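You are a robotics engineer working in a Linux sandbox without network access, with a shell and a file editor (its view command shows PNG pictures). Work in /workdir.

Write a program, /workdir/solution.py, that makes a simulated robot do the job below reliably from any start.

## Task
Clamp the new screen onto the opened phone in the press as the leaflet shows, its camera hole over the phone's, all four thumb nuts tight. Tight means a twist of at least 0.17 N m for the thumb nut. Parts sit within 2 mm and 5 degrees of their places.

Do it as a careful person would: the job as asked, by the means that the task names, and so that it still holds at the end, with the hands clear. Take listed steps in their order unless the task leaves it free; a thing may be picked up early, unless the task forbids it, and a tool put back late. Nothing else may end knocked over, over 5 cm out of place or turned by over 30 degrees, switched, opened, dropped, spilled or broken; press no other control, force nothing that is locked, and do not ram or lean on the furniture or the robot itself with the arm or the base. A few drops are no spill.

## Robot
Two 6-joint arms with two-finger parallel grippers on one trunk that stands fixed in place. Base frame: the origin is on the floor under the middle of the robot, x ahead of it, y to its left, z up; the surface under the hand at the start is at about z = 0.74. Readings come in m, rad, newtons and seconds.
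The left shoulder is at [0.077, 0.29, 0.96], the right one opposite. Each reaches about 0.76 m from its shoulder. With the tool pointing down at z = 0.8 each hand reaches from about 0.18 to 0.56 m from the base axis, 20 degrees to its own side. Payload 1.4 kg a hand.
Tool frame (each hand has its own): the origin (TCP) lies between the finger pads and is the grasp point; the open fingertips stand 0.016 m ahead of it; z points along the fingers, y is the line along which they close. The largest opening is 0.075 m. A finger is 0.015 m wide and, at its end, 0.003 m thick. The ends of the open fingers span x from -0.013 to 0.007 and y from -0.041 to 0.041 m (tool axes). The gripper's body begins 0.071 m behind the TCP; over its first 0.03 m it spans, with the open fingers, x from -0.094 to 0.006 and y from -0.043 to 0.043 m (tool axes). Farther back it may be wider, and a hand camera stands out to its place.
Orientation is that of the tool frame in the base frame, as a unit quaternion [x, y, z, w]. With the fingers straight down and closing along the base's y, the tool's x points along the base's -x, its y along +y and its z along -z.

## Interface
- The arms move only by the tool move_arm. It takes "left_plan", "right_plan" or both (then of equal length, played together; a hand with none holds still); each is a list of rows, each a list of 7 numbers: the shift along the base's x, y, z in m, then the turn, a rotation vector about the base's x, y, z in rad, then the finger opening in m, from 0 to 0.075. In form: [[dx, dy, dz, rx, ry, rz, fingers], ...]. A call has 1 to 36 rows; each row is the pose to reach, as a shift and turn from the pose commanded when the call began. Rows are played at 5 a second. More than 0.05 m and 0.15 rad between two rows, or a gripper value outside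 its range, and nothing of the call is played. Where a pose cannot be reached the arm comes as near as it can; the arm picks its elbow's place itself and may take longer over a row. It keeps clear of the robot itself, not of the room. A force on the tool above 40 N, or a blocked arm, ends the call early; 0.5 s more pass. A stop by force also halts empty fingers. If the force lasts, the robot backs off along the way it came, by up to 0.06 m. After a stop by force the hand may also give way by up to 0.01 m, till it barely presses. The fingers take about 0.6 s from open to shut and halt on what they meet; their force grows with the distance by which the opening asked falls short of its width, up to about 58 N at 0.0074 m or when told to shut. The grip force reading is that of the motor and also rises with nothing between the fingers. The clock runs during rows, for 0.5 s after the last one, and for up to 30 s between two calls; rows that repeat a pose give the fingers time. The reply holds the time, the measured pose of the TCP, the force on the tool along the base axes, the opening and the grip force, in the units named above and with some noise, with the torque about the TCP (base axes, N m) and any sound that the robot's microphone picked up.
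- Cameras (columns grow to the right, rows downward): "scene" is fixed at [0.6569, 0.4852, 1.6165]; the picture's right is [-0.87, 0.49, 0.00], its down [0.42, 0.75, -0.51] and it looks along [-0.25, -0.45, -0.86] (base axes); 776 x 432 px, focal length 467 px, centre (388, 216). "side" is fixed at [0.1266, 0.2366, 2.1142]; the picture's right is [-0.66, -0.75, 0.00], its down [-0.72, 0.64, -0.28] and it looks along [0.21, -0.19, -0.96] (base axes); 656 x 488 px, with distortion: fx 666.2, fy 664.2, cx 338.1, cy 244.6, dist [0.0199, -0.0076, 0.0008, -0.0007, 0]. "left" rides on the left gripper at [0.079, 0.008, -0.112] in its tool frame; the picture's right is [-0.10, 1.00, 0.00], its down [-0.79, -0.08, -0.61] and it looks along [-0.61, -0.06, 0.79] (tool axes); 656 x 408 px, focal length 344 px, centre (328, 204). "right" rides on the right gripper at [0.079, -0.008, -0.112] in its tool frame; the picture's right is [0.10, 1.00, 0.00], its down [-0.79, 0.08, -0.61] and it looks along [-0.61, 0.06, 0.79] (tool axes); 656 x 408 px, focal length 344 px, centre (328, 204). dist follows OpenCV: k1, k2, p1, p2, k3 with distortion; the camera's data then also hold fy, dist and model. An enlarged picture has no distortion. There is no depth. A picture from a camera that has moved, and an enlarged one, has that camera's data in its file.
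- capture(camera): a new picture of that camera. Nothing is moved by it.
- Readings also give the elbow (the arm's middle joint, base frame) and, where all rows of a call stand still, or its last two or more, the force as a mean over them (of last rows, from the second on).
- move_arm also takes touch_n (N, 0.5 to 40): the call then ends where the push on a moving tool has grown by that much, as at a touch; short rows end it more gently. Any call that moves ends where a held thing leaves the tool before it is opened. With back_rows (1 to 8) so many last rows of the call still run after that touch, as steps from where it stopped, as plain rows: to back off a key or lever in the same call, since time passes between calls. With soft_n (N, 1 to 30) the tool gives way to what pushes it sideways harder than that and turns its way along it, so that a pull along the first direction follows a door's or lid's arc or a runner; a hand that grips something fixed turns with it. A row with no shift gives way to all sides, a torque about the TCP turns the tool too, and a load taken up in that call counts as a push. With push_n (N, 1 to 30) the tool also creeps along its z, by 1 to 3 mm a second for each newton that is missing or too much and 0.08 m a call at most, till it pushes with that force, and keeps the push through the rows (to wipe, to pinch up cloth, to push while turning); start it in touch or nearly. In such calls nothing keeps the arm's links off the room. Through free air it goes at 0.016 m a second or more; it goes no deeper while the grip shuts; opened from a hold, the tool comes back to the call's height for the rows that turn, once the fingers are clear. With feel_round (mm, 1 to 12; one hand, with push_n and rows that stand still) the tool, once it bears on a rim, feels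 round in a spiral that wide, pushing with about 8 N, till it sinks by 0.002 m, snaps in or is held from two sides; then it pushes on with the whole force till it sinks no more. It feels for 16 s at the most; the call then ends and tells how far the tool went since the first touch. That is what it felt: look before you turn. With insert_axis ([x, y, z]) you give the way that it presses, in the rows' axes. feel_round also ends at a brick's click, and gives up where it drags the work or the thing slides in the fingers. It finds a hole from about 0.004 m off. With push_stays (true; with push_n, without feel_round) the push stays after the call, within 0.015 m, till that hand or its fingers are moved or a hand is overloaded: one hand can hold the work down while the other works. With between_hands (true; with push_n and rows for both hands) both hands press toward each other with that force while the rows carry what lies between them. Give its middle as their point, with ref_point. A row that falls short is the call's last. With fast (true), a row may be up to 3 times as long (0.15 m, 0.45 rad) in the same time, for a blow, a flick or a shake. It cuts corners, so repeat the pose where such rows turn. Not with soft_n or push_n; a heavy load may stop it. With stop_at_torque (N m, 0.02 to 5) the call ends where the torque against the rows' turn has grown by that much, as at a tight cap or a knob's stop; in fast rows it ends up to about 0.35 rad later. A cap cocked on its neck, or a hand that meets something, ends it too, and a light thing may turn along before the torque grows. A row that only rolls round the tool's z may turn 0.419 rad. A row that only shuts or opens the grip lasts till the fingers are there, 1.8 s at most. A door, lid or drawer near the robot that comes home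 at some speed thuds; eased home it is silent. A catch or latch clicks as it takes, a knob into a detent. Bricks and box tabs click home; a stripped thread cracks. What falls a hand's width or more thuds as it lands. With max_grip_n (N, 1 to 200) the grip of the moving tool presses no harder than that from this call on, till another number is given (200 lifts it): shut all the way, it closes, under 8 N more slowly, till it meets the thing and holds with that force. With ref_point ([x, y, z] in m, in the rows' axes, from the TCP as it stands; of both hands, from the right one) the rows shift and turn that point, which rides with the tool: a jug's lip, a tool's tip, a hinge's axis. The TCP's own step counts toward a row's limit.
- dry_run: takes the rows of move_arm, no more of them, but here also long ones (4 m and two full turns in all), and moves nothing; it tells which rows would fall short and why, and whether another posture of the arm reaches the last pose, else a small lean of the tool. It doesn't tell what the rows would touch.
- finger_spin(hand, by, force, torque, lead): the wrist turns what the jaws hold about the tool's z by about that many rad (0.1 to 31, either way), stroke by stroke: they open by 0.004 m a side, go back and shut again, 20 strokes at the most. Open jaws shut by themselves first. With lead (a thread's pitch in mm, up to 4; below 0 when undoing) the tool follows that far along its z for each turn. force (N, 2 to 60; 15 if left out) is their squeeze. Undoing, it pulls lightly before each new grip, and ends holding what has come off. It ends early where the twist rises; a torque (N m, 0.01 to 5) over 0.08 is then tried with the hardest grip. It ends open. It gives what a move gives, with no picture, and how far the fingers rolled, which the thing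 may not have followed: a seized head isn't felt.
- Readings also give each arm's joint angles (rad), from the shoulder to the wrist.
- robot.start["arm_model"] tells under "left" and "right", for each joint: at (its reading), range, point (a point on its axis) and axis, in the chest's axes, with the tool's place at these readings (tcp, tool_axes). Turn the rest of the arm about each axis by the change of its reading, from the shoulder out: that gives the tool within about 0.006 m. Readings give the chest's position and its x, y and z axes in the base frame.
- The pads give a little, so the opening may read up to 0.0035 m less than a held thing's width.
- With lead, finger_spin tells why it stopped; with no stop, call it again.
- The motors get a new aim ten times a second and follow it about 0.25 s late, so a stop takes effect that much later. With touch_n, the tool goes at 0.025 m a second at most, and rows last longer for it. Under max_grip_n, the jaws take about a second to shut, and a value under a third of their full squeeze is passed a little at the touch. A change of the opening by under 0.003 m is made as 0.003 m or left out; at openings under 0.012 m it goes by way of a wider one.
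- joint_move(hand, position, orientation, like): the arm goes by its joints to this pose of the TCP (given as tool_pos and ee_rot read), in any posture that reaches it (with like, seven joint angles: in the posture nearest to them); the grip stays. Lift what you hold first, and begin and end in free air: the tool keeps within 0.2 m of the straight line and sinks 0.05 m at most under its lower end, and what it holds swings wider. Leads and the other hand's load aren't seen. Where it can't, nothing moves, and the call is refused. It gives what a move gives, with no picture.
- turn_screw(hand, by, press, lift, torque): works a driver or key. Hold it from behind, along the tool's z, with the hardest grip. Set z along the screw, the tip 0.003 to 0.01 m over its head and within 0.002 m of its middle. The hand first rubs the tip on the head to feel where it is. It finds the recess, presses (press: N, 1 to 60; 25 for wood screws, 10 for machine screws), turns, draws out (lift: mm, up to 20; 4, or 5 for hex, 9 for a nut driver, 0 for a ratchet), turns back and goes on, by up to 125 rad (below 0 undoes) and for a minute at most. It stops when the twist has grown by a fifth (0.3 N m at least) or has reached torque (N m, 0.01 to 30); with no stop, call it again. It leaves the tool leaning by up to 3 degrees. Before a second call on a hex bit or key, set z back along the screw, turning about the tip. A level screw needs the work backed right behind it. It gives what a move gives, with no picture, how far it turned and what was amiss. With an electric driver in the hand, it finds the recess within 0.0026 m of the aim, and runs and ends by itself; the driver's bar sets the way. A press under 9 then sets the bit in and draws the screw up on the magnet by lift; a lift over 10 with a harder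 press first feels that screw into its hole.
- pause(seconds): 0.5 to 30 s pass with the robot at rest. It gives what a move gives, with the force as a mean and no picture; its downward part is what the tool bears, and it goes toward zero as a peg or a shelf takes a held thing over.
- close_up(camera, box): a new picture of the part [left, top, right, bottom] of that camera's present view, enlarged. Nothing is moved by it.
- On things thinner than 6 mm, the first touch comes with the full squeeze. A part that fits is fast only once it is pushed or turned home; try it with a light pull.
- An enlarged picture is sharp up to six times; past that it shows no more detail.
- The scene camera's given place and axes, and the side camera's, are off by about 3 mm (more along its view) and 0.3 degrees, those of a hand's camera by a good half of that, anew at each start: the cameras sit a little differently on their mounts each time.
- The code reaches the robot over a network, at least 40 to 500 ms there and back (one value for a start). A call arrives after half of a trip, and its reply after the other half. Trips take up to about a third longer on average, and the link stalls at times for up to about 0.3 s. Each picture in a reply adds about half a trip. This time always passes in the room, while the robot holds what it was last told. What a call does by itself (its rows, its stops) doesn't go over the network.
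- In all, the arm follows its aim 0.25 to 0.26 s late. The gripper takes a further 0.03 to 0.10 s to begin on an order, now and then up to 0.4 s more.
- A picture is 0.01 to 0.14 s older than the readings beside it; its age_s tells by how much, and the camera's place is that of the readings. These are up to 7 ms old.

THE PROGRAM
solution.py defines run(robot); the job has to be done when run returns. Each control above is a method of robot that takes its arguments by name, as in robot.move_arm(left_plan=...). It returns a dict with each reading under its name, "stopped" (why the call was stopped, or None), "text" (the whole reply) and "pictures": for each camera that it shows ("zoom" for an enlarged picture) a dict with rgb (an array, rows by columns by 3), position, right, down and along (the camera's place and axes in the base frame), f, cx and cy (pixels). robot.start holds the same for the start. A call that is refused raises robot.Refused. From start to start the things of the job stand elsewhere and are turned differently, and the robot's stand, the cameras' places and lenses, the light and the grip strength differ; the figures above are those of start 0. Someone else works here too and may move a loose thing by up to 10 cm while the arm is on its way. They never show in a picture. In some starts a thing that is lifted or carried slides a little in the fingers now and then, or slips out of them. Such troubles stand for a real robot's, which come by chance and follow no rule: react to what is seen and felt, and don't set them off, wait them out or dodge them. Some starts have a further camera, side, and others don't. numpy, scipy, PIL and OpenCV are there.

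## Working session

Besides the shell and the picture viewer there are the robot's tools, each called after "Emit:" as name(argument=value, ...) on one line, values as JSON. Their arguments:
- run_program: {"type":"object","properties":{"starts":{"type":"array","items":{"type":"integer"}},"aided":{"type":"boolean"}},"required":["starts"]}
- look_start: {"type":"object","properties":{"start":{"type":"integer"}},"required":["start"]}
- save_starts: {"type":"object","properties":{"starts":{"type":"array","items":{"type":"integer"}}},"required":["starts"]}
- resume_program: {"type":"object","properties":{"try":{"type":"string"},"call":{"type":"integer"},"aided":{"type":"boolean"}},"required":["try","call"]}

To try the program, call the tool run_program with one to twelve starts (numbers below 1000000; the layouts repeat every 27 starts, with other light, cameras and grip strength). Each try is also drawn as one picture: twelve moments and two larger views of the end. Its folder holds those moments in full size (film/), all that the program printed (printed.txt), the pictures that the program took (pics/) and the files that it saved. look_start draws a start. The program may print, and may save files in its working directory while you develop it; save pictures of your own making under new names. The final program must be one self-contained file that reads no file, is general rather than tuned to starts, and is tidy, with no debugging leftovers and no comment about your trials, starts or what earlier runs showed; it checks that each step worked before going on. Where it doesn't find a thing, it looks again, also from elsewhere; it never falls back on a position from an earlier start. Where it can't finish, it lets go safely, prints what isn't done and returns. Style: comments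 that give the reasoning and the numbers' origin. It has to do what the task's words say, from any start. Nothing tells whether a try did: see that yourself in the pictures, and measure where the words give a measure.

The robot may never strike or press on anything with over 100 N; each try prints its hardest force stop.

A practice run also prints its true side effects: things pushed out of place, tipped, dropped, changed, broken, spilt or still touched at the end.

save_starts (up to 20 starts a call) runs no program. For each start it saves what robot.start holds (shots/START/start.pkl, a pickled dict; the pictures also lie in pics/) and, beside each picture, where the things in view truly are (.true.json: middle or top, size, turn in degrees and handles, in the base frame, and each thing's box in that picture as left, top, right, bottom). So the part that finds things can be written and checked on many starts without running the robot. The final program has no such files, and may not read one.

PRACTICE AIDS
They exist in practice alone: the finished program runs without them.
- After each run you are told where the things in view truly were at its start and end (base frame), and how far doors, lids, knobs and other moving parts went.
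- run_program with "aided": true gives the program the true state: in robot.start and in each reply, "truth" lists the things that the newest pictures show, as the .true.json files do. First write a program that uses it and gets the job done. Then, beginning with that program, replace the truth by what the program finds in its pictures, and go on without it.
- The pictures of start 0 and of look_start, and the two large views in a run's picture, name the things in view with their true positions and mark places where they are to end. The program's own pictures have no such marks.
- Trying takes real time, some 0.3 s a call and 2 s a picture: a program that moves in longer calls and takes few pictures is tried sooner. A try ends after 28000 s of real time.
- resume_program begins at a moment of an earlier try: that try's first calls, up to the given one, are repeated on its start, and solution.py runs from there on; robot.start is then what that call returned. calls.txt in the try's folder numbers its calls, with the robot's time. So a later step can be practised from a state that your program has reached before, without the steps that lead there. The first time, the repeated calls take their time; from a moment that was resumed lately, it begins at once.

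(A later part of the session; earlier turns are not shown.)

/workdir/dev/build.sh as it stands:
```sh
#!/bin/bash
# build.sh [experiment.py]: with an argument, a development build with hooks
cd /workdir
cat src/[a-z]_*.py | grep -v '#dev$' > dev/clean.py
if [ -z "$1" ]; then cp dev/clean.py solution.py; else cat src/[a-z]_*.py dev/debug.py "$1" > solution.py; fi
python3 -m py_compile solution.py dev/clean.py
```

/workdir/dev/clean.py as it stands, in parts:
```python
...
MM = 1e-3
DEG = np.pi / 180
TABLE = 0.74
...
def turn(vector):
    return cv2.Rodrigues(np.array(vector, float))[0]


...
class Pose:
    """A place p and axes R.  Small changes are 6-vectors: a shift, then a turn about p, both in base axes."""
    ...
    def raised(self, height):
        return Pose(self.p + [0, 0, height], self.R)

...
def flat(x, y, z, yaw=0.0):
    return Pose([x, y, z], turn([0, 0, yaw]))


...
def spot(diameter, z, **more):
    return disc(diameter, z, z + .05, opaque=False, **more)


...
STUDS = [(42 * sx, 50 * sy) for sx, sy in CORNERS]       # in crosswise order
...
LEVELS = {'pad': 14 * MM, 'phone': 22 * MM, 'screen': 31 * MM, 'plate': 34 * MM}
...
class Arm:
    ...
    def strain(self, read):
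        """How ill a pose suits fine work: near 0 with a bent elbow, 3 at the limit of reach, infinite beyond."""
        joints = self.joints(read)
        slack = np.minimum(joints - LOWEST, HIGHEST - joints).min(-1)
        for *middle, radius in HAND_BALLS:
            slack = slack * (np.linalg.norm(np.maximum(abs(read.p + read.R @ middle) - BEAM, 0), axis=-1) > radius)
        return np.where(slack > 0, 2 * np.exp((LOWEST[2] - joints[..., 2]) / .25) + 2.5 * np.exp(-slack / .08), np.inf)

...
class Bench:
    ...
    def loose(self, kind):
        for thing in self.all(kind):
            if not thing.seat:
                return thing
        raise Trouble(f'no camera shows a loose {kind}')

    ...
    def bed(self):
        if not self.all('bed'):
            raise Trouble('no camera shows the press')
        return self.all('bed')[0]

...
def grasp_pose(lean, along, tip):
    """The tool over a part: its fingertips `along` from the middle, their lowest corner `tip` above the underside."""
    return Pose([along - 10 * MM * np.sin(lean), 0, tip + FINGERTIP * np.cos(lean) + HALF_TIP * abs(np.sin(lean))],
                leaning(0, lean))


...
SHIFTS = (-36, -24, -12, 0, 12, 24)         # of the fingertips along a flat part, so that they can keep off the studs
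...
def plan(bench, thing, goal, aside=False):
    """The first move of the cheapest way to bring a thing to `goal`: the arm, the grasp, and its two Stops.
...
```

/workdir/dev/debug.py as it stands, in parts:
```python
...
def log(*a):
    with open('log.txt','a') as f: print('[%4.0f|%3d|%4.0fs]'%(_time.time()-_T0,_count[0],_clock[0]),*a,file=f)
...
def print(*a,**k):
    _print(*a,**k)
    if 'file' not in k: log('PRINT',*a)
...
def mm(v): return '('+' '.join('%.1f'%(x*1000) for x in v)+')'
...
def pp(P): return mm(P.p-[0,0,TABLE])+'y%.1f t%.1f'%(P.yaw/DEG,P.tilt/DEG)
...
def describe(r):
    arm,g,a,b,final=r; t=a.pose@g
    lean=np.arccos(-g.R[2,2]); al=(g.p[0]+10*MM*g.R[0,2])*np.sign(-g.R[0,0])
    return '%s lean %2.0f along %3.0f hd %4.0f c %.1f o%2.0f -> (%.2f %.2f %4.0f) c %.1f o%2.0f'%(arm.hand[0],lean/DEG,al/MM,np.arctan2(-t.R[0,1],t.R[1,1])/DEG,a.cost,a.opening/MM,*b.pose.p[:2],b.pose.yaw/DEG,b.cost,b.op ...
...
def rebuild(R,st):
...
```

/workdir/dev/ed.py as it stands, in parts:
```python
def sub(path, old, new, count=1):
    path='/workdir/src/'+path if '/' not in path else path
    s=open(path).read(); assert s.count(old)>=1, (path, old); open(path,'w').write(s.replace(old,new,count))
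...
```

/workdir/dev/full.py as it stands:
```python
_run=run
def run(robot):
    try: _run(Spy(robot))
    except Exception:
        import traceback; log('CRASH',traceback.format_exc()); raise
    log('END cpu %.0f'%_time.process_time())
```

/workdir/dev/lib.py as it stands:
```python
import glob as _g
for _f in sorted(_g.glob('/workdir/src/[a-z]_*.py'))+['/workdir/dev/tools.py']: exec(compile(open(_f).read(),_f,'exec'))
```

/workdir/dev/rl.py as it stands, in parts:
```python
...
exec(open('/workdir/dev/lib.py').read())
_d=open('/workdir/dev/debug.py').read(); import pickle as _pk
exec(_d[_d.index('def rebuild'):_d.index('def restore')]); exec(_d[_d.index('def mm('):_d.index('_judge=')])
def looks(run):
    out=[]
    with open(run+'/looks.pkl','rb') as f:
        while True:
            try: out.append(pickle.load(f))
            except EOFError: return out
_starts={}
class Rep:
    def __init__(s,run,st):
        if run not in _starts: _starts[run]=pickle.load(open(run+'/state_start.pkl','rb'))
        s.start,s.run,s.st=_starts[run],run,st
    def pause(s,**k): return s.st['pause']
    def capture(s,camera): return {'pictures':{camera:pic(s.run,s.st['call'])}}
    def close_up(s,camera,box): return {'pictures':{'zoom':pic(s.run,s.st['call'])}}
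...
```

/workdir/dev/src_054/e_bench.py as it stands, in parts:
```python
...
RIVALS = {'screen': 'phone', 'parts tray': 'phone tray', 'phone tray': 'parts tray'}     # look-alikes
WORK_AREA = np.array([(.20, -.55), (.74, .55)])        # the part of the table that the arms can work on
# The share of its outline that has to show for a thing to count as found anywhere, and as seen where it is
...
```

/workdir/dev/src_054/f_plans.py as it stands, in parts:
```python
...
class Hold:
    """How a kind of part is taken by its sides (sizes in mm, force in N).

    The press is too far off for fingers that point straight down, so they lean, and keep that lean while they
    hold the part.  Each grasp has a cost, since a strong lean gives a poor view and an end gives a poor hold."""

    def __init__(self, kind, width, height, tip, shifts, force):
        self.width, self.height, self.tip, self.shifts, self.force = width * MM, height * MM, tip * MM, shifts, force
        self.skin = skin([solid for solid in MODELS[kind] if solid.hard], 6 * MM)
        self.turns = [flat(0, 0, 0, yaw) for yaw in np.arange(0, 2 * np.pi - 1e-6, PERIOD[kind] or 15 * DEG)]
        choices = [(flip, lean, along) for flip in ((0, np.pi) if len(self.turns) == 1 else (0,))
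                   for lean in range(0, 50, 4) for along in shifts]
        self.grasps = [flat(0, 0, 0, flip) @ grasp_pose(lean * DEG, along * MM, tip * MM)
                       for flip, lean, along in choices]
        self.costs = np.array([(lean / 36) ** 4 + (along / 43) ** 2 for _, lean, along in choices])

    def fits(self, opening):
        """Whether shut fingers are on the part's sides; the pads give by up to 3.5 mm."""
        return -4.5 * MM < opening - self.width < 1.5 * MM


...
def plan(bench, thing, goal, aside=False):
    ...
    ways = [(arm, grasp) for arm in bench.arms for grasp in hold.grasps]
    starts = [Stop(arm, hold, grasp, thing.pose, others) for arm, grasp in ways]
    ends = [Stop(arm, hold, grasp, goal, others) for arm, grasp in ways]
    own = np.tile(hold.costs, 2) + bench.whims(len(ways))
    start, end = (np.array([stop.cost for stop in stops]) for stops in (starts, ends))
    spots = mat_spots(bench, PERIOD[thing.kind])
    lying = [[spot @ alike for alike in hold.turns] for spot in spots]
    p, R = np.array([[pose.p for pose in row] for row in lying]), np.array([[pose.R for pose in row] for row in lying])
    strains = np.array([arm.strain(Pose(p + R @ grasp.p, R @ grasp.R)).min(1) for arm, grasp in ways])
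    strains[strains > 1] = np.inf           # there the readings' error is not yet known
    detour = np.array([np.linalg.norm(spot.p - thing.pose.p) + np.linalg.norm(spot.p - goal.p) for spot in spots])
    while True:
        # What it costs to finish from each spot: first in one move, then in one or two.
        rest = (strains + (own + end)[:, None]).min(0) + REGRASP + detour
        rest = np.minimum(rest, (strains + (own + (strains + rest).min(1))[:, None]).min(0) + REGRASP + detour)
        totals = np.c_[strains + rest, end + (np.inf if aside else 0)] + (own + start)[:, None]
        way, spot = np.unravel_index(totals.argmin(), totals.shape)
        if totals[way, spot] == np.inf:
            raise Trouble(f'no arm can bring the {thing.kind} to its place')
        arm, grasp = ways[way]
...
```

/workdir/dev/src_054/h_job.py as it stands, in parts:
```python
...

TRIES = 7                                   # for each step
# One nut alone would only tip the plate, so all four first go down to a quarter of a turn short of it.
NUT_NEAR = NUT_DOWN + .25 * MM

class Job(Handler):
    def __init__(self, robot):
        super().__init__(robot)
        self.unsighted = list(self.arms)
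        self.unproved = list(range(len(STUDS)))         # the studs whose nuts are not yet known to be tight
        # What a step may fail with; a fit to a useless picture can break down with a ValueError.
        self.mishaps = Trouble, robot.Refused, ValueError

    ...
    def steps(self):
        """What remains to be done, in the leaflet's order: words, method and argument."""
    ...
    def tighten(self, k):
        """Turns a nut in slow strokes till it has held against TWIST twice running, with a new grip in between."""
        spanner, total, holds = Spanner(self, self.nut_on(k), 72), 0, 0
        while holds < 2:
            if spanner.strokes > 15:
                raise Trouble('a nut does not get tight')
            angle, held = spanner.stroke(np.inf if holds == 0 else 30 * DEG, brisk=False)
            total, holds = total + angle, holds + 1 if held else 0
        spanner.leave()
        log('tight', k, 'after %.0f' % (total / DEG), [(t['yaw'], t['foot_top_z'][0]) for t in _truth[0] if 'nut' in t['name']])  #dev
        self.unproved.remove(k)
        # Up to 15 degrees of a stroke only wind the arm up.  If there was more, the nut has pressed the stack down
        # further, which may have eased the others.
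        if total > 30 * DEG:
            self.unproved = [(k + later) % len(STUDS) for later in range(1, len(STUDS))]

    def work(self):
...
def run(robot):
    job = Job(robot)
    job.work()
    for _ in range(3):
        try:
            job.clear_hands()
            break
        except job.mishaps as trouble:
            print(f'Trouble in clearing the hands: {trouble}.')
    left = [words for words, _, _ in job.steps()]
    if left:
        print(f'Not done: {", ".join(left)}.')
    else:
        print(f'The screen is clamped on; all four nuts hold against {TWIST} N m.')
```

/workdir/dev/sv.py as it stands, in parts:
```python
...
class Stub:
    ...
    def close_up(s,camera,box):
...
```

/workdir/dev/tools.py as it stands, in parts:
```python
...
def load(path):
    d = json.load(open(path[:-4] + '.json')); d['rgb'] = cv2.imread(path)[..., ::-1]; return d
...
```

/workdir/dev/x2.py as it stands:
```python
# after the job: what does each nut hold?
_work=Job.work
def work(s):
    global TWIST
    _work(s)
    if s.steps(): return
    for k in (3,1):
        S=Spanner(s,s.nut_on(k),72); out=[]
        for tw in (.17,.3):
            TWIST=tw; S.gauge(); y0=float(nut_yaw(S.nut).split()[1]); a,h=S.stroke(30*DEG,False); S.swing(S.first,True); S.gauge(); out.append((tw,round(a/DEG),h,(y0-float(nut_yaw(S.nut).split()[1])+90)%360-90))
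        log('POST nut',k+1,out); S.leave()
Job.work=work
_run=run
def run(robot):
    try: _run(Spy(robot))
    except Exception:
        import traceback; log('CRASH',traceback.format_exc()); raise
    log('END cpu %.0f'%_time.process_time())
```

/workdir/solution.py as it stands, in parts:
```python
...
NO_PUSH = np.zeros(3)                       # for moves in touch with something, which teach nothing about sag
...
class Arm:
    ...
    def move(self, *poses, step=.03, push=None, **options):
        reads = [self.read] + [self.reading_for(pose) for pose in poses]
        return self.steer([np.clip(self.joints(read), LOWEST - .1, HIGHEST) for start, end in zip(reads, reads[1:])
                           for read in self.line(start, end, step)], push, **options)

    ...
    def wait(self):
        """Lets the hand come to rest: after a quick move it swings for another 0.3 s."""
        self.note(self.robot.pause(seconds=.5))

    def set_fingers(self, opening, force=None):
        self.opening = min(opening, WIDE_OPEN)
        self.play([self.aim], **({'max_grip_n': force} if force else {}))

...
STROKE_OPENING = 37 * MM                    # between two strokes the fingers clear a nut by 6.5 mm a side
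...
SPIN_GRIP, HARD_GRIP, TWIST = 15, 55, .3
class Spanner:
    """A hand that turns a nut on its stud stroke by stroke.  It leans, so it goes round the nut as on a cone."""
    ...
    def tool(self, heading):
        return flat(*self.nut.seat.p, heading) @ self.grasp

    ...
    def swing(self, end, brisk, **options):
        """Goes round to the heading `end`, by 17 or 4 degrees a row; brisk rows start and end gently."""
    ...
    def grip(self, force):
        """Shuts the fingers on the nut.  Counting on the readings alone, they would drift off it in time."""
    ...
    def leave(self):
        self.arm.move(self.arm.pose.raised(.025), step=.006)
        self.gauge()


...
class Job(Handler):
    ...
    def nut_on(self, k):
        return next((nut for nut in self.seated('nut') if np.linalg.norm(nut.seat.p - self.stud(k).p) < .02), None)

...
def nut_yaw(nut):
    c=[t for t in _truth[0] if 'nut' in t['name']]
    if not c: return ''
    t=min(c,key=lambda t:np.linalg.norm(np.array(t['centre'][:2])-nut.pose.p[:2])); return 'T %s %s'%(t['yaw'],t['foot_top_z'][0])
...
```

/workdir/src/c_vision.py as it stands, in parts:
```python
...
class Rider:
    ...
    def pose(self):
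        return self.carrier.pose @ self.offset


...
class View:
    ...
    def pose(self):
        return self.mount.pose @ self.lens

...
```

```bash
cd /workdir && dev/build.sh dev/full.py >/dev/null; grep -h "plan screen\|plan phone\|plan pad\|plan plate" runs/054_*/log.txt runs/053_*/log.txt | cut -c1-220 | head -90; cat dev/t65.py
```

```text
[ 121| 43|  56s] plan pad r lean 36 along   0 hd   -5 c 0.0 o72 -> (0.51 0.10    0) c 0.5 o72
[ 225| 95| 119s] plan screen l lean  0 along  -0 hd   95 c 0.1 o72 -> (0.31 0.18   60) c 0.0 o72
[ 328|138| 182s] plan phone l lean 20 along   0 hd    6 c 0.0 o71 -> (0.51 0.10    0) c 0.1 o71
[ 421|185| 250s] plan screen l lean 20 along   0 hd   60 c 0.0 o72 -> (0.51 0.10    0) c 0.1 o72
[ 515|237| 310s] plan plate r lean 36 along -12 hd   -5 c 0.0 o26 -> (0.51 0.10    0) c 0.5 o26
[ 117| 46|  53s] plan pad r lean 20 along   0 hd   -0 c 0.0 o72 -> (0.51 -0.06    0) c 0.1 o72
[ 215| 96| 111s] plan screen l lean  8 along   0 hd   66 c 0.0 o72 -> (0.31 0.06   40) c 0.0 o72
[ 293|136| 159s] plan phone l lean 28 along -12 hd   -6 c 0.0 o71 -> (0.51 -0.06    0) c 0.5 o71
[ 384|185| 224s] plan screen r lean 20 along   0 hd   40 c 0.0 o72 -> (0.51 -0.06    0) c 0.2 o72
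[ 475|232| 284s] plan plate r lean 20 along   0 hd    0 c 0.0 o26 -> (0.51 -0.06    0) c 0.2 o26
[ 152| 52|  86s] plan pad r lean 32 along   0 hd    6 c 0.2 o68 -> (0.51 0.04    0) c 0.3 o72
[ 269|101| 168s] plan screen l lean  8 along   0 hd  -69 c 0.0 o72 -> (0.31 0.18 -100) c 0.0 o72
[ 381|147| 232s] plan phone l lean 20 along   0 hd   -3 c 0.0 o71 -> (0.51 0.04    0) c 0.2 o71
[ 493|196| 333s] plan screen l lean 20 along   0 hd -100 c 0.0 o72 -> (0.51 0.04    0) c 0.2 o72
[ 119| 46|  59s] plan pad r lean 24 along   0 hd   -3 c 0.0 o72 -> (0.51 -0.00   -0) c 0.1 o72
[ 225| 95| 120s] plan screen l lean 12 along   0 hd  -40 c 0.0 o72 -> (0.31 0.06   40) c 0.0 o72
[ 293|128| 159s] plan screen l lean 12 along   0 hd  -39 c 0.0 o72 -> (0.31 0.06   40) c 0.0 o72
[ 378|167| 215s] plan phone l lean 24 along -12 hd    3 c 0.0 o71 -> (0.51 -0.00   -0) c 0.2 o71
[ 477|214| 287s] plan screen r lean 24 along   0 hd   39 c 0.0 o72 -> (0.51 -0.00   -0) c 0.2 o72
[ 575|264| 356s] plan plate r lean 24 along   0 hd   -3 c 0.0 o26 -> (0.51 -0.00   -0) c 0.2 o26
[ 120| 44|  54s] plan pad r lean 28 along   0 hd   -2 c 0.2 o68 -> (0.56 -0.00   -0) c 0.4 o72
[ 222| 96| 114s] plan screen l lean 20 along   0 hd  -45 c 0.2 o72 -> (0.36 0.06   40) c 0.0 o72
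[ 307|142| 169s] plan phone l lean 32 along -12 hd   -0 c 0.0 o71 -> (0.56 -0.00   -0) c 0.4 o71
[ 411|199| 243s] plan screen r lean 28 along -12 hd   40 c 0.0 o72 -> (0.56 -0.00   -0) c 0.3 o72
[ 505|249| 306s] plan plate r lean 28 along -12 hd   -1 c 0.0 o26 -> (0.56 -0.00   -0) c 0.4 o26
[ 124| 48|  60s] plan pad r lean 24 along -12 hd    1 c 0.2 o72 -> (0.41 -0.06   80) c 0.0 o72
[ 189| 76| 101s] plan pad l lean 36 along   0 hd -100 c 0.0 o72 -> (0.61 0.05    0) c 0.6 o72
[ 297|125| 174s] plan screen l lean 16 along  -0 hd   33 c 0.1 o72 -> (0.41 0.18 -100) c 0.1 o72
[ 377|163| 216s] plan phone l lean 36 along   0 hd  -12 c 0.0 o71 -> (0.61 0.05    0) c 0.7 o71
[ 475|210| 288s] plan screen l lean 36 along -12 hd -100 c 0.0 o72 -> (0.61 0.05    0) c 0.4 o72
[ 580|265| 358s] plan plate r lean 48 along -12 hd    0 c 0.0 o26 -> (0.61 0.05    0) c 0.5 o26
[ 113| 43|  55s] plan pad r lean 32 along   0 hd   -2 c 0.0 o72 -> (0.56 -0.01    0) c 0.3 o72
[ 208| 93| 113s] plan screen l lean 12 along   0 hd   38 c 0.0 o72 -> (0.36 0.06    0) c 0.0 o72
[ 290|135| 163s] plan phone l lean 32 along -12 hd   -5 c 0.0 o71 -> (0.56 -0.01    0) c 0.6 o71
[ 394|193| 238s] plan screen r lean 28 along -12 hd   -0 c 0.0 o72 -> (0.56 -0.01    0) c 0.4 o72
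[ 488|244| 303s] plan plate r lean 32 along -12 hd   -2 c 0.0 o26 -> (0.56 -0.01    0) c 0.2 o26
[ 143| 49|  76s] plan pad r lean 36 along   0 hd    2 c 0.0 o72 -> (0.56 -0.00    0) c 0.4 o72
[ 263| 98| 151s] plan screen l lean 12 along   0 hd    6 c 0.1 o72 -> (0.36 0.12  -80) c 0.0 o72
[ 365|138| 211s] plan phone l lean 32 along -12 hd   17 c 0.0 o71 -> (0.56 -0.00    0) c 0.3 o71
[ 475|184| 296s] plan screen l lean 32 along -12 hd  -80 c 0.0 o72 -> (0.56 -0.00    0) c 0.3 o72
[ 599|239| 377s] plan plate r lean 36 along -12 hd    2 c 0.0 o26 -> (0.56 -0.00    0) c 0.3 o26
[ 138| 58|  68s] plan pad r lean 24 along -12 hd   12 c 0.3 o68 -> (0.56 -0.11   -0) c 0.1 o72
[ 240|110| 136s] plan screen l lean 16 along  -0 hd   14 c 0.1 o72 -> (0.36 0.00   80) c 0.0 o72
[ 340|156| 194s] plan phone r lean 40 along   0 hd    5 c 0.4 o71 -> (0.56 -0.11   -0) c 0.0 o71
[ 441|205| 273s] plan screen r lean 24 along   0 hd   80 c 0.0 o72 -> (0.56 -0.11   -0) c 0.2 o72
[ 544|255| 338s] plan plate r lean 24 along   0 hd   12 c 0.0 o26 -> (0.56 -0.11   -0) c 0.2 o26
[ 141| 49|  70s] plan pad r lean 28 along   0 hd   -8 c 0.2 o68 -> (0.51 0.05    0) c 0.3 o72
[ 254| 98| 141s] plan screen l lean  8 along   0 hd   49 c 0.0 o72 -> (0.31 0.12  -80) c 0.0 o72
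[ 368|144| 201s] plan phone l lean 20 along   0 hd    1 c 0.0 o71 -> (0.51 0.05    0) c 0.2 o71
[ 472|193| 288s] plan screen l lean 20 along   0 hd  -80 c 0.0 o72 -> (0.51 0.05    0) c 0.2 o72
[ 576|232| 342s] plan screen l lean 20 along   0 hd  -80 c 0.0 o72 -> (0.51 0.05    0) c 0.2 o72
[ 673|280| 422s] plan plate r lean 28 along -12 hd   -8 c 0.0 o26 -> (0.51 0.05    0) c 0.3 o26
[ 136| 49|  60s] plan pad r lean 36 along   0 hd    1 c 0.0 o72 -> (0.56 -0.01   -0) c 0.4 o72
[ 249|106| 126s] plan screen l lean 12 along   0 hd    5 c 0.1 o72 -> (0.36 0.12  -80) c 0.0 o72
[ 344|149| 177s] plan phone l lean 32 along -12 hd   16 c 0.0 o71 -> (0.56 -0.01    1) c 0.3 o71
[ 445|204| 254s] plan screen l lean 32 along -12 hd  -80 c 0.0 o72 -> (0.56 -0.01    1) c 0.3 o72
[ 528|250| 308s] plan plate r lean 32 along -12 hd    1 c 0.1 o26 -> (0.56 -0.01    1) c 0.5 o26
[ 151| 56|  70s] plan pad r lean 28 along   0 hd   -9 c 0.0 o72 -> (0.51 0.04   -0) c 0.3 o72
[ 267|107| 140s] plan screen l lean  8 along   0 hd   48 c 0.0 o72 -> (0.31 0.12  -80) c 0.0 o72
[ 374|152| 201s] plan phone l lean 20 along   0 hd    1 c 0.0 o71 -> (0.51 0.04   -0) c 0.2 o71
[ 468|201| 281s] plan screen l lean 20 along   0 hd  -80 c 0.0 o72 -> (0.51 0.04   -0) c 0.2 o72
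[ 563|249| 346s] plan plate r lean 28 along -12 hd   -9 c 0.0 o26 -> (0.51 0.04   -0) c 0.3 o26
[ 128| 45|  56s] plan pad r lean 36 along   0 hd   -5 c 0.0 o72 -> (0.50 0.09    0) c 0.5 o72
[ 247|105| 126s] plan screen l lean  0 along  -0 hd   95 c 0.1 o72 -> (0.30 0.18   60) c 0.0 o72
[ 363|150| 191s] plan phone l lean 20 along   0 hd    6 c 0.0 o71 -> (0.50 0.09    0) c 0.1 o71
[ 456|201| 264s] plan screen l lean 20 along   0 hd   59 c 0.0 o72 -> (0.50 0.09    0) c 0.1 o72
[ 545|251| 324s] plan plate r lean 36 along -12 hd   -5 c 0.0 o26 -> (0.50 0.09    0) c 0.4 o26
[ 131| 46|  60s] plan pad r lean 20 along   0 hd   -0 c 0.0 o72 -> (0.51 -0.06   -0) c 0.1 o72
[ 235| 94| 122s] plan screen l lean 12 along  -0 hd   65 c 0.1 o72 -> (0.31 0.00  120) c 0.0 o72
[ 335|134| 176s] plan phone l lean 28 along -12 hd   -6 c 0.0 o71 -> (0.51 -0.06   -0) c 0.4 o71
[ 434|181| 248s] plan screen r lean 20 along   0 hd  120 c 0.0 o72 -> (0.51 -0.06   -0) c 0.1 o72
[ 530|229| 318s] plan plate r lean 20 along   0 hd   -1 c 0.0 o26 -> (0.51 -0.06   -0) c 0.2 o26
[ 149| 55|  62s] plan pad r lean 20 along   0 hd    0 c 0.0 o72 -> (0.51 -0.05   -0) c 0.1 o72
[ 267|109| 128s] plan screen l lean 12 along  -0 hd  -66 c 0.1 o72 -> (0.31 0.06   60) c 0.0 o72
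[ 376|156| 182s] plan phone l lean 32 along -12 hd   18 c 0.0 o71 -> (0.51 -0.05   -0) c 0.3 o71
[ 467|204| 256s] plan screen r lean 20 along   0 hd   60 c 0.0 o72 -> (0.51 -0.05   -0) c 0.1 o72
[ 560|253| 322s] plan plate r lean 20 along   0 hd    0 c 0.0 o26 -> (0.51 -0.05   -0) c 0.1 o26
[ 112| 45|  52s] plan pad r lean 32 along   0 hd    6 c 0.2 o68 -> (0.51 0.04   -0) c 0.3 o72
[ 215| 95| 110s] plan screen l lean  8 along   0 hd  -69 c 0.0 o72 -> (0.31 0.18 -100) c 0.0 o72
[ 310|137| 161s] plan phone l lean 20 along   0 hd   -3 c 0.0 o71 -> (0.51 0.04   -0) c 0.2 o71
[ 404|190| 229s] plan screen l lean 20 along   0 hd -100 c 0.0 o72 -> (0.51 0.04   -0) c 0.2 o72
[ 498|243| 289s] plan plate r lean 32 along -12 hd    6 c 0.0 o26 -> (0.51 0.04   -0) c 0.3 o26
[ 161| 66|  62s] plan pad r lean 24 along   0 hd   -3 c 0.0 o72 -> (0.51 -0.02    0) c 0.1 o72
[ 265|115| 119s] plan screen l lean 12 along   0 hd  -40 c 0.0 o72 -> (0.31 0.06   40) c 0.0 o72
[ 356|159| 169s] plan phone l lean 24 along -12 hd    5 c 0.0 o71 -> (0.51 -0.02    0) c 0.3 o71
[ 444|205| 236s] plan screen r lean 24 along   0 hd   40 c 0.0 o72 -> (0.51 -0.02    0) c 0.2 o72
[ 498|232| 266s] plan screen r lean 20 along  12 hd   41 c 0.0 o72 -> (0.51 -0.02    0) c 0.4 o72
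[ 580|279| 329s] plan plate r lean 24 along   0 hd   -3 c 0.0 o26 -> (0.51 -0.02    0) c 0.2 o26
[ 109| 43|  54s] plan pad r lean 28 along   0 hd   -1 c 0.2 o68 -> (0.56 -0.01    0) c 0.4 o72
[ 215| 98| 117s] plan screen l lean 20 along   0 hd  -45 c 0.1 o72 -> (0.36 0.06   40) c 0.0 o72
import re,glob,sys,numpy as np
for f in sorted(sum([glob.glob('/workdir/runs/%s_*/log.txt'%a) for a in sys.argv[1:]],[])):
    out=[];kind=None;first=False
    for l in open(f):
        m=re.search(r'\] plan (\w+)',l)
        if m: kind=m[1]
        if 'closed' in l: first=True
        if 'reply' in l and 'left the tool' in l: out.append('SLIP:'+kind)
        if 'PRINT Trouble' in l and 'where it was' in l: out.append('MOVED:'+str(kind))
        m=re.search(r'LOAD [\d.]+/[\d.]+ \(([^)]*)\)\(([^)]*)\)',l)
        if m:
            a,b=[np.array(m[k].split(),float) for k in (1,2)]
            if not first and (np.linalg.norm(a)>2.5 or np.linalg.norm(b)>3): out.append('%s@%s %.1fmm %.1f°'%(kind,l.split('|')[1],np.linalg.norm(a),np.linalg.norm(b)))
            first=False
    print(f.split('/')[3],out)
```

View /workdir/runs/054_start220/film.png

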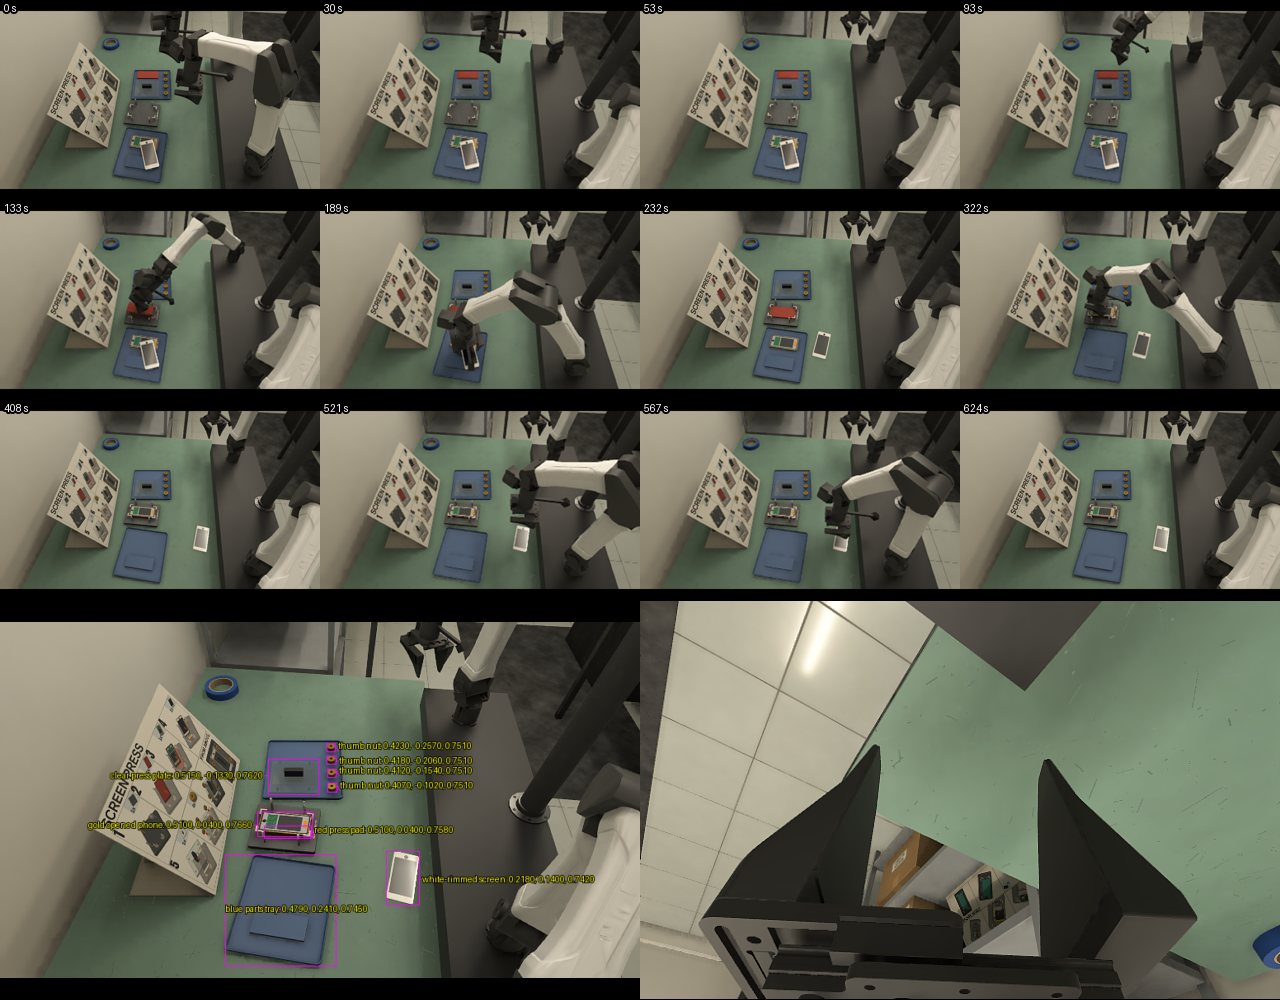

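```bash
cd /workdir && cat > dev/t70.py <<'EOF'
exec(open('/workdir/dev/rl.py').read())
run='/workdir/runs/054_start220'
st=looks(run)[-1]; B=rebuild(Rep(run,st),st)
for t in B.things: print(t.kind,pp(t.pose), mm(t.low), mm(t.high))
for leans in ([0],[-12],[-12,-24],[-32]):
  print('leans',leans)
  gs=[flat(0,0,0,f)@grasp_pose(l*DEG,a*MM,0) for f in (0,np.pi) for l in leans+list(range(0,50,8)) for a in SHIFTS]
  for y in (-.12,0,.06,.12,.18,.24,.3):
    row=[]
    for yaw in range(0,180,20):
        for x in np.arange(.17,.4,.005):
            P=flat(x,y,TABLE,yaw*DEG)
            if min(arm.strain(P@g) for arm in B.arms for g in gs)<2: break
        row.append('%3.0f'%(x*1000))
    print('  y %5.2f'%y,*row)
EOF
python3 dev/t70.py
```

```text
Traceback (most recent call last):
  File "/workdir/dev/t70.py", line 3, in <module>
    st=looks(run)[-1]; B=rebuild(Rep(run,st),st)
                         ~~~~~~~^^^^^^^^^^^^^^^^
  File "<string>", line 2, in rebuild
  File "/workdir/src/h_job.py", line 16, in __init__
    self.mishaps = Trouble, robot.Refused, ValueError
                            ^^^^^^^^^^^^^
AttributeError: 'Rep' object has no attribute 'Refused'
```

```bash
cd /workdir && sed -i 's/^class Rep:/class Rep:\n    Refused=KeyError/' dev/rl.py && python3 dev/t70.py
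```

```text
pad (510.2 40.2 14.0)y0.0 t0.0 (-62.9 -29.8 0.0) (62.9 29.8 8.0)
phone (510.2 40.2 22.0)y0.0 t0.0 (-62.8 -29.5 0.0) (62.8 29.5 9.1)
bed (510.2 40.2 0.0)y0.0 t0.0 (-83.0 -66.0 2.0) (83.0 66.0 58.0)
parts tray (493.6 -172.1 -0.0)y-173.7 t0.0 (-110.0 -113.0 0.0) (110.0 113.0 11.0)
phone tray (479.4 241.2 0.0)y177.4 t0.0 (-100.0 -113.0 0.0) (100.0 113.0 11.0)
screen (218.4 140.3 -0.3)y-99.1 t0.7 (-63.0 -29.9 0.0) (63.0 29.9 3.0)
plate (514.9 -133.1 3.3)y6.1 t0.2 (-65.8 -61.9 0.0) (65.8 61.9 36.0)
nut (406.9 -102.2 4.1)y0.2 t0.0 (-11.8 -11.8 -0.1) (11.8 11.8 15.1)
nut (412.7 -154.0 4.0)y0.2 t0.0 (-11.8 -11.8 -0.1) (11.8 11.8 15.1)
nut (418.1 -205.5 4.0)y0.4 t0.0 (-11.8 -11.8 -0.1) (11.8 11.8 15.1)
nut (423.8 -257.2 4.0)y0.5 t0.0 (-11.8 -11.8 -0.1) (11.8 11.8 15.1)
leans [0]
  y -0.12 260 185 200 220 245 245 220 220 255
  y  0.00 260 210 200 220 245 245 220 200 210
  y  0.06 260 240 200 220 245 245 220 200 200
  y  0.12 260 255 220 220 245 245 220 200 185
  y  0.18 260 255 245 230 245 245 220 200 185
  y  0.24 260 255 245 230 245 245 220 200 255
  y  0.30 260 255 245 230 245 245 220 245 255
leans [-12]
  y -0.12 220 185 200 215 240 240 215 210 220
  y  0.00 220 210 200 215 240 240 215 200 210
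  y  0.06 220 220 200 215 240 240 215 200 200
  y  0.12 220 220 210 215 240 240 215 200 185
  y  0.18 220 220 210 215 240 240 215 200 185
  y  0.24 220 220 210 215 240 240 215 200 220
  y  0.30 220 220 210 215 240 240 215 210 220
leans [-12, -24]
  y -0.12 180 180 190 205 240 240 205 190 180
  y  0.00 180 180 190 205 240 240 205 190 180
  y  0.06 180 180 190 205 240 240 205 190 180
  y  0.12 180 180 190 205 240 240 205 190 180
  y  0.18 180 180 190 205 240 240 205 190 180
  y  0.24 180 180 190 205 240 240 205 190 180
  y  0.30 180 180 190 205 240 240 205 190 180
leans [-32]
  y -0.12 180 180 185 200 240 240 200 185 180
  y  0.00 180 180 185 200 245 245 200 185 180
  y  0.06 180 180 185 200 240 240 200 185 180
  y  0.12 180 180 185 200 240 240 200 185 180
  y  0.18 180 180 185 200 240 240 200 185 180
  y  0.24 180 180 185 200 240 240 200 185 180
  y  0.30 180 180 185 200 240 240 200 185 180
```

```bash
cd /workdir && cat > /tmp/e.py <<'EOF'
exec(open('/workdir/dev/ed.py').read())
sub('f_plans.py','''        choices = [(flip, lean, along) for flip in ((0, np.pi) if len(self.turns) == 1 else (0,))
                   for lean in range(0, 50, 4) for along in shifts]''','''        choices = [(flip, lean, along) for flip in ((0, np.pi) if len(self.turns) == 1 else (0,))
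                   for lean in (-24, *range(0, 50, 4)) for along in shifts]''')
sub('f_plans.py','''    The press is too far off for fingers that point straight down, so they lean, and keep that lean while they
    hold the part.  Each grasp has a cost, since a strong lean gives a poor view and an end gives a poor hold."""''','''    The press is too far off for fingers that point straight down, so they lean, and keep that lean while they
    hold the part; close to the robot they have to lean backward.  Each grasp has a cost, since a strong lean gives
    a poor view and an end gives a poor hold."""''')
sub('f_plans.py','''    strains = np.array([arm.strain(Pose(p + R @ grasp.p, R @ grasp.R)).min(1) for arm, grasp in ways])
    strains[strains > 1] = np.inf           # there the readings' error is not yet known
    detour = np.array([np.linalg.norm(spot.p - thing.pose.p) + np.linalg.norm(spot.p - goal.p) for spot in spots])
''','''    strains, nearer = (np.array([arm.strain(Pose(place + R @ grasp.p, R @ grasp.R)).min(1) for arm, grasp in ways])
                       for place in (p, p - [.1, 0, 0]))
    strains[strains > 1] = np.inf           # there the readings' error is not yet known
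    detour = np.array([np.linalg.norm(spot.p - thing.pose.p) + np.linalg.norm(spot.p - goal.p) for spot in spots])
    detour += nearer.min(0) > 1             # pushed by 0.1 m, a part there could end too near the robot to be grasped
''')
sub('e_bench.py','WORK_AREA = np.array([(.20, -.55)','WORK_AREA = np.array([(.19, -.55)')
EOF
python3 /tmp/e.py && dev/build.sh dev/full.py >/dev/null; sed -n '/def rebuild/,/def restore/p' dev/debug.py; sed -n '/^def dump/,/^def /p' dev/debug.py; sed -n '/^def describe/,/^def /p' dev/debug.py dev/lib.py;  ls runs/054_start216/*.pkl; grep DUMP runs/054_start216/log.txt | head -5
```

```text
def rebuild(R,st):
    B=Job(R)
    for k,p,Rm,seat in st['things']:
        t=Thing(k,Pose(p,Rm)); t.seat=seat and Pose(*seat); B.things.append(t)
    for a,d,l in zip(B.arms,st['arms'],st.get('loads',[None,None])):
        a.__dict__.update({k:(Pose(*v) if isinstance(v,tuple) else v) for k,v in d.items()})
        if l:
            a.load=B.things[l[0]]
            if a.load.kind=='pad': a.load.solids=pad(l[1]/MM)
    if 'scene' in st: B.scene_camera.pose=Pose(*st['scene'])
    B.unsighted=[B.arms[i] for i in st['unsighted']]; B.unproved=st['unproved']; B.upset=set(st.get('upset',()))
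    return B
def restore(robot,run,call):
def dump(B,name): _pk.dump(state(B),open('state_%d.pkl'%_count[0],'wb')); log('DUMP',name)
def rebuild(R,st):
def describe(r):
    arm,g,a,b,final=r; t=a.pose@g
    lean=np.arccos(-g.R[2,2]); al=(g.p[0]+10*MM*g.R[0,2])*np.sign(-g.R[0,0])
    return '%s lean %2.0f along %3.0f hd %4.0f c %.1f o%2.0f -> (%.2f %.2f %4.0f) c %.1f o%2.0f'%(arm.hand[0],lean/DEG,al/MM,np.arctan2(-t.R[0,1],t.R[1,1])/DEG,a.cost,a.opening/MM,*b.pose.p[:2],b.pose.yaw/DEG,b.cost,b.opening/MM)
import pickle as _pk
def state(B):
runs/054_start216/looks.pkl
runs/054_start216/state_185.pkl
runs/054_start216/state_237.pkl
runs/054_start216/state_285.pkl
runs/054_start216/state_322.pkl
runs/054_start216/state_35.pkl
runs/054_start216/state_367.pkl
runs/054_start216/state_402.pkl
runs/054_start216/state_43.pkl
runs/054_start216/state_455.pkl
runs/054_start216/state_517.pkl
runs/054_start216/state_577.pkl
runs/054_start216/state_649.pkl
runs/054_start216/state_709.pkl
runs/054_start216/state_742.pkl
runs/054_start216/state_772.pkl
runs/054_start216/state_799.pkl
runs/054_start216/state_833.pkl
runs/054_start216/state_857.pkl
runs/054_start216/state_882.pkl
runs/054_start216/state_906.pkl
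runs/054_start216/state_95.pkl
runs/054_start216/state_start.pkl
[  98| 35|  40s] DUMP sighting_in_the_left_hand
[ 120| 43|  56s] DUMP sighting_in_the_right_hand
[ 223| 95| 119s] DUMP laying_in_the_pad
[ 419|185| 250s] DUMP laying_in_the_phone
[ 513|237| 310s] DUMP laying_in_the_screen
```

```bash
cd /workdir && cat > dev/t71.py <<'EOF'
# the whole chain of plans for the screen (aside, then to the press), per layout
exec(open('/workdir/dev/rl.py').read())
_d=open('/workdir/dev/debug.py').read(); exec(_d[_d.index('def describe'):_d.index('import pickle as _pk')])
import glob,re,time,sys
from multiprocessing import Pool
def one(run):
    m=re.search(r'\| *(\d+)\|[^\]]*\] DUMP laying_in_the_pad',open(run+'/log.txt').read())
    if not m: return run+' none'
    st=pickle.load(open(run+'/state_%s.pkl'%m[1],'rb')); B=rebuild(Rep(run,st),st)
    s=B.loose('screen'); goal=B.bed.pose.raised(LEVELS['screen']); out=[]; aside=True; t=time.process_time()
    for _ in range(4):
        r=plan(B,s,goal,aside); out.append(describe(r)); s.pose=r[3].pose
        if aside:
            ph=B.loose('phone'); ph.pose=ph.seat=B.bed.pose.raised(LEVELS['phone'])
        aside=False
        if r[4]: break
    return '%3s L%2d %.1fs '%(run.split('start')[1],int(run.split('start')[1])%27,time.process_time()-t)+' | '.join(out)
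runs={}
for r in sorted(glob.glob('/workdir/runs/05[1-4]_*')): runs[int(r.split('start')[1])%27]=r
with Pool(4) as P:
    for o in P.map(one,[runs[k] for k in sorted(runs)]): print(o)
st=looks('/workdir/runs/054_start220')[-1]; B=rebuild(Rep('/workdir/runs/054_start220',st),st)
s=B.loose('screen'); s0=s.pose
for yaw in (-120,-140,-160,0,40,60):
    s.pose=flat(.21,.14,TABLE,yaw*DEG); out=[]
    for _ in range(4):
        r=plan(B,s,B.bed.pose.raised(LEVELS['screen'])); out.append(describe(r)); s.pose=r[3].pose
        if r[4]: break
    print(yaw,' | '.join(out))
EOF
nproc; OMP_NUM_THREADS=1 python3 dev/t71.py
```

```text
2
216 L 0 5.1s l lean  0 along  -0 hd   95 c 0.1 o72 -> (0.31 0.18   60) c 0.0 o72 | l lean 20 along   0 hd   60 c 0.0 o72 -> (0.51 0.10    0) c 0.1 o72
217 L 1 4.9s l lean  8 along   0 hd   66 c 0.0 o72 -> (0.31 0.06   40) c 0.0 o72 | r lean 20 along   0 hd   40 c 0.0 o72 -> (0.51 -0.06    0) c 0.2 o72
191 L 2 5.1s l lean 12 along  -0 hd   65 c 0.1 o72 -> (0.31 0.00  120) c 0.0 o72 | r lean 20 along   0 hd  120 c 0.0 o72 -> (0.51 -0.06   -0) c 0.1 o72
192 L 3 4.7s l lean 12 along  -0 hd  -66 c 0.1 o72 -> (0.31 0.06   60) c 0.0 o72 | r lean 20 along   0 hd   60 c 0.0 o72 -> (0.51 -0.05   -0) c 0.1 o72
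220 L 4 4.7s l lean  8 along   0 hd  -69 c 0.0 o72 -> (0.31 0.12  -60) c 0.0 o72 | l lean 20 along   0 hd  -60 c 0.0 o72 -> (0.51 0.04    0) c 0.2 o72
140 L 5 3.7s l lean 24 along -12 hd   21 c 0.3 o72 -> (0.36 0.18  -80) c 0.0 o72 | l lean 28 along -12 hd  -80 c 0.0 o72 -> (0.56 0.04   -0) c 0.3 o72
141 L 6 4.4s l lean 12 along  -0 hd  -53 c 0.1 o72 -> (0.36 0.06   60) c 0.0 o72 | r lean 32 along -12 hd   60 c 0.0 o72 -> (0.56 -0.01    0) c 0.3 o72
223 L 7 4.5s l lean 12 along   0 hd  -40 c 0.0 o72 -> (0.31 0.06   40) c 0.0 o72 | r lean 24 along   0 hd   40 c 0.0 o72 -> (0.51 -0.00   -0) c 0.2 o72
170 L 8 3.5s l lean 24 along   0 hd   39 c 0.2 o72 -> (0.36 0.18   20) c 0.0 o72 | l lean 24 along   0 hd   20 c 0.0 o72 -> (0.56 0.09   -0) c 0.2 o72
225 L 9 4.1s l lean 20 along   0 hd  -45 c 0.2 o72 -> (0.36 0.06   40) c 0.0 o72 | r lean 28 along -12 hd   40 c 0.0 o72 -> (0.56 -0.00   -0) c 0.3 o72
145 L10 4.6s l lean 12 along  -0 hd  -77 c 0.0 o72 -> (0.31 0.00   60) c 0.0 o72 | r lean 16 along   0 hd   60 c 0.0 o72 -> (0.51 -0.11   -0) c 0.1 o72
200 L11 4.0s l lean 20 along   0 hd  -11 c 0.2 o72 -> (0.36 0.06   40) c 0.0 o72 | r lean 24 along -12 hd   40 c 0.0 o72 -> (0.56 -0.05   -0) c 0.2 o72
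174 L12 4.1s l lean 24 along  -0 hd -100 c 0.7 o72 -> (0.36 0.12   40) c 0.0 o72 | l lean 28 along -12 hd   40 c 0.0 o72 -> (0.56 0.04    0) c 0.2 o72
229 L13 3.5s l lean 16 along  -0 hd   33 c 0.1 o72 -> (0.41 0.18 -100) c 0.1 o72 | l lean 36 along -12 hd -100 c 0.0 o72 -> (0.61 0.05    0) c 0.4 o72
230 L14 3.9s l lean 12 along   0 hd   38 c 0.0 o72 -> (0.36 0.06    0) c 0.0 o72 | r lean 28 along -12 hd   -0 c 0.0 o72 -> (0.56 -0.01    0) c 0.4 o72
150 L15 4.9s l lean  0 along  -0 hd -105 c 0.1 o72 -> (0.31 0.06   40) c 0.0 o72 | l lean 24 along   0 hd   40 c 0.0 o72 -> (0.51 0.04   -0) c 0.2 o72
205 L16 4.1s l lean 16 along   0 hd  -26 c 0.1 o72 -> (0.31 0.06   40) c 0.0 o72 | r lean 24 along   0 hd   40 c 0.0 o72 -> (0.51 -0.02    0) c 0.2 o72
233 L17 3.4s l lean 12 along   0 hd    6 c 0.1 o72 -> (0.36 0.12  -80) c 0.0 o72 | l lean 32 along -12 hd  -80 c 0.0 o72 -> (0.56 -0.00    0) c 0.3 o72
234 L18 3.7s l lean 16 along  -0 hd   14 c 0.1 o72 -> (0.36 0.00   80) c 0.0 o72 | r lean 24 along   0 hd   80 c 0.0 o72 -> (0.56 -0.11   -0) c 0.2 o72
235 L19 4.2s l lean  8 along   0 hd   49 c 0.0 o72 -> (0.31 0.12  -60) c 0.0 o72 | l lean 20 along   0 hd  -60 c 0.0 o72 -> (0.51 0.05    0) c 0.2 o72
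-120 l lean 24 along  12 hd   60 c 0.0 o72 -> (0.31 0.06 -120) c 0.0 o72 | l lean 20 along   0 hd -120 c 0.0 o72 -> (0.51 0.04    0) c 0.2 o72
-140 l lean 24 along  -0 hd   40 c 0.0 o72 -> (0.31 0.06 -120) c 0.0 o72 | l lean 20 along   0 hd -120 c 0.0 o72 -> (0.51 0.04    0) c 0.2 o72
-160 l lean 24 along  -0 hd   20 c 0.0 o72 -> (0.31 0.06 -120) c 0.0 o72 | l lean 20 along   0 hd -120 c 0.0 o72 -> (0.51 0.04    0) c 0.2 o72
0 l lean 24 along   0 hd   -0 c 0.0 o72 -> (0.31 0.06   40) c 0.0 o72 | l lean 20 along   0 hd   40 c 0.0 o72 -> (0.51 0.04    0) c 0.2 o72
40 l lean 24 along   0 hd   40 c 0.0 o72 -> (0.31 0.06   40) c 0.0 o72 | l lean 20 along   0 hd   40 c 0.0 o72 -> (0.51 0.04    0) c 0.2 o72
60 l lean 24 along  12 hd   60 c 0.0 o72 -> (0.31 0.06   40) c 0.0 o72 | l lean 20 along   0 hd   40 c 0.0 o72 -> (0.51 0.04    0) c 0.2 o72
```

```bash
cd /workdir && sed -n '/^def nut_yaw/,/^def /p' dev/debug.py; sed -n '/^class Spy/,/^def /p' dev/debug.py | head -60; cat > /tmp/e.py <<'EOF'
exec(open('/workdir/dev/ed.py').read())
sub('h_job.py','''TRIES = 7                                   # for each step
''','''TRIES = 7                                   # for each step
ROUNDS = 3                                  # of tightening, crosswise: each nut presses the pad and so eases the others
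''')
sub('h_job.py','''        self.unproved = list(range(len(STUDS)))         # the studs whose nuts are not yet known to be tight
''','''        self.unproved = ROUNDS * list(range(len(STUDS)))        # the studs whose nuts are yet to be tightened
''')
sub('h_job.py','''        # Up to 15 degrees of a stroke only wind the arm up.  If there was more, the nut has pressed the stack down
        # further, which may have eased the others.
        if total > 30 * DEG:
            self.unproved = [(k + later) % len(STUDS) for later in range(1, len(STUDS))]
''','''        # Up to 15 degrees of a stroke only wind the arm up.  If the nut has given more, the others get another turn.
        if total > 30 * DEG:
            self.unproved += [other for other in range(len(STUDS)) if other not in self.unproved + [k]]
''')
sub('h_job.py','''    left = [words for words, _, _ in job.steps()]
''','''    left = dict.fromkeys(words for words, _, _ in job.steps())
''')
EOF
python3 /tmp/e.py; grep -n "^STUDS" src/*.py
```

```text
def nut_yaw(nut):
    c=[t for t in _truth[0] if 'nut' in t['name']]
    if not c: return ''
    t=min(c,key=lambda t:np.linalg.norm(np.array(t['centre'][:2])-nut.pose.p[:2])); return 'T %s %s'%(t['yaw'],t['foot_top_z'][0])
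_TN={'bed':'press bed','pad':'press pad','plate':'press plate','phone':'opened phone','screen':'rimmed','nut':'nut','parts tray':'tray','phone tray':'tray','upturned phone':'opened phone','upturned screen':'rimmed'}
_known={}
def errors(B):
class Spy:
    def __init__(s,r): s._r=r; s.start=r.start; s.Refused=r.Refused
    def __getattr__(s,n):
        f=getattr(s._r,n)
        def g(**k):
            _count[0]+=1; rep=f(**k)
            if 'truth' in rep and rep['truth']: _truth[0]=rep['truth']
            _clock[0]=rep.get('time_s',_clock[0]); _robot[0]=rep if n=='move_arm' else _robot[0]
            if n=='pause': _pause[0]={k:v for k,v in rep.items() if k not in('truth','text','pictures')}
            if n=='move_arm':
                extra=[l for l in rep['text'].split('\n') if l.strip() and not l.startswith(('left_','right_','chest','time_s')) and 'joints allow' not in l]
                if rep['stopped'] or any(w in ' '.join(extra) for w in('sound','reach','short','heard')): log('   reply:',rep['stopped'],extra)
            return rep
        return g
_last=[None]
_fit=fit
def fit(view,bodies,hiding=(),widths=(6,3,1.5),spacing=4.0):
src/b_models.py:106:STUDS = [(42 * sx, 50 * sy) for sx, sy in CORNERS]       # in crosswise order
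```

```bash
cd /workdir && cat > dev/post.py <<'EOF'
# after the job: at what reading does each nut begin to turn?
_work=Job.work
def work(s):
    _work(s)
    if s.steps(): return
    for k in (3,0,2,1):
        S=Spanner(s,s.nut_on(k),72); a=S.arm
        def yaw():
            a.robot.close_up(camera=a.hand,box=[164,90,492,294]); return float(nut_yaw(S.nut).split()[1])
        def go(h): a.move(S.tool(h),step=.15,push=NO_PUSH); a.wait(); return int(round(100*a.torque[2]))
        free=[go(S.first-d*DEG) for d in (2,4,6)]
        S.heading=S.first-6*DEG; S.swing(S.first,True); y00=yaw(); S.grip(HARD_GRIP); a.wait(); t0=int(round(100*a.torque[2])); y0=yaw(); out=[]
        for d in (1,2,3,4,6,8,10,12,15,18,21,24):
            t=go(S.first-d*DEG); y=(y0-yaw()+90)%360-90; out.append('%d:%d(%.0f)'%(d,t,y))
            if y>=6 or t>42: break
        a.set_fingers(STROKE_OPENING)
        log('POST nut',k+1,a.hand,'free',free,'grip',t0,'(%.0f)'%((y00-y0+90)%360-90),*out); S.leave()
Job.work=work
EOF
cat dev/post.py dev/full.py > dev/x2.py; dev/build.sh dev/x2.py; python3 -c "import ast;ast.parse(open('solution.py').read())"
```

```text
(no output)
```

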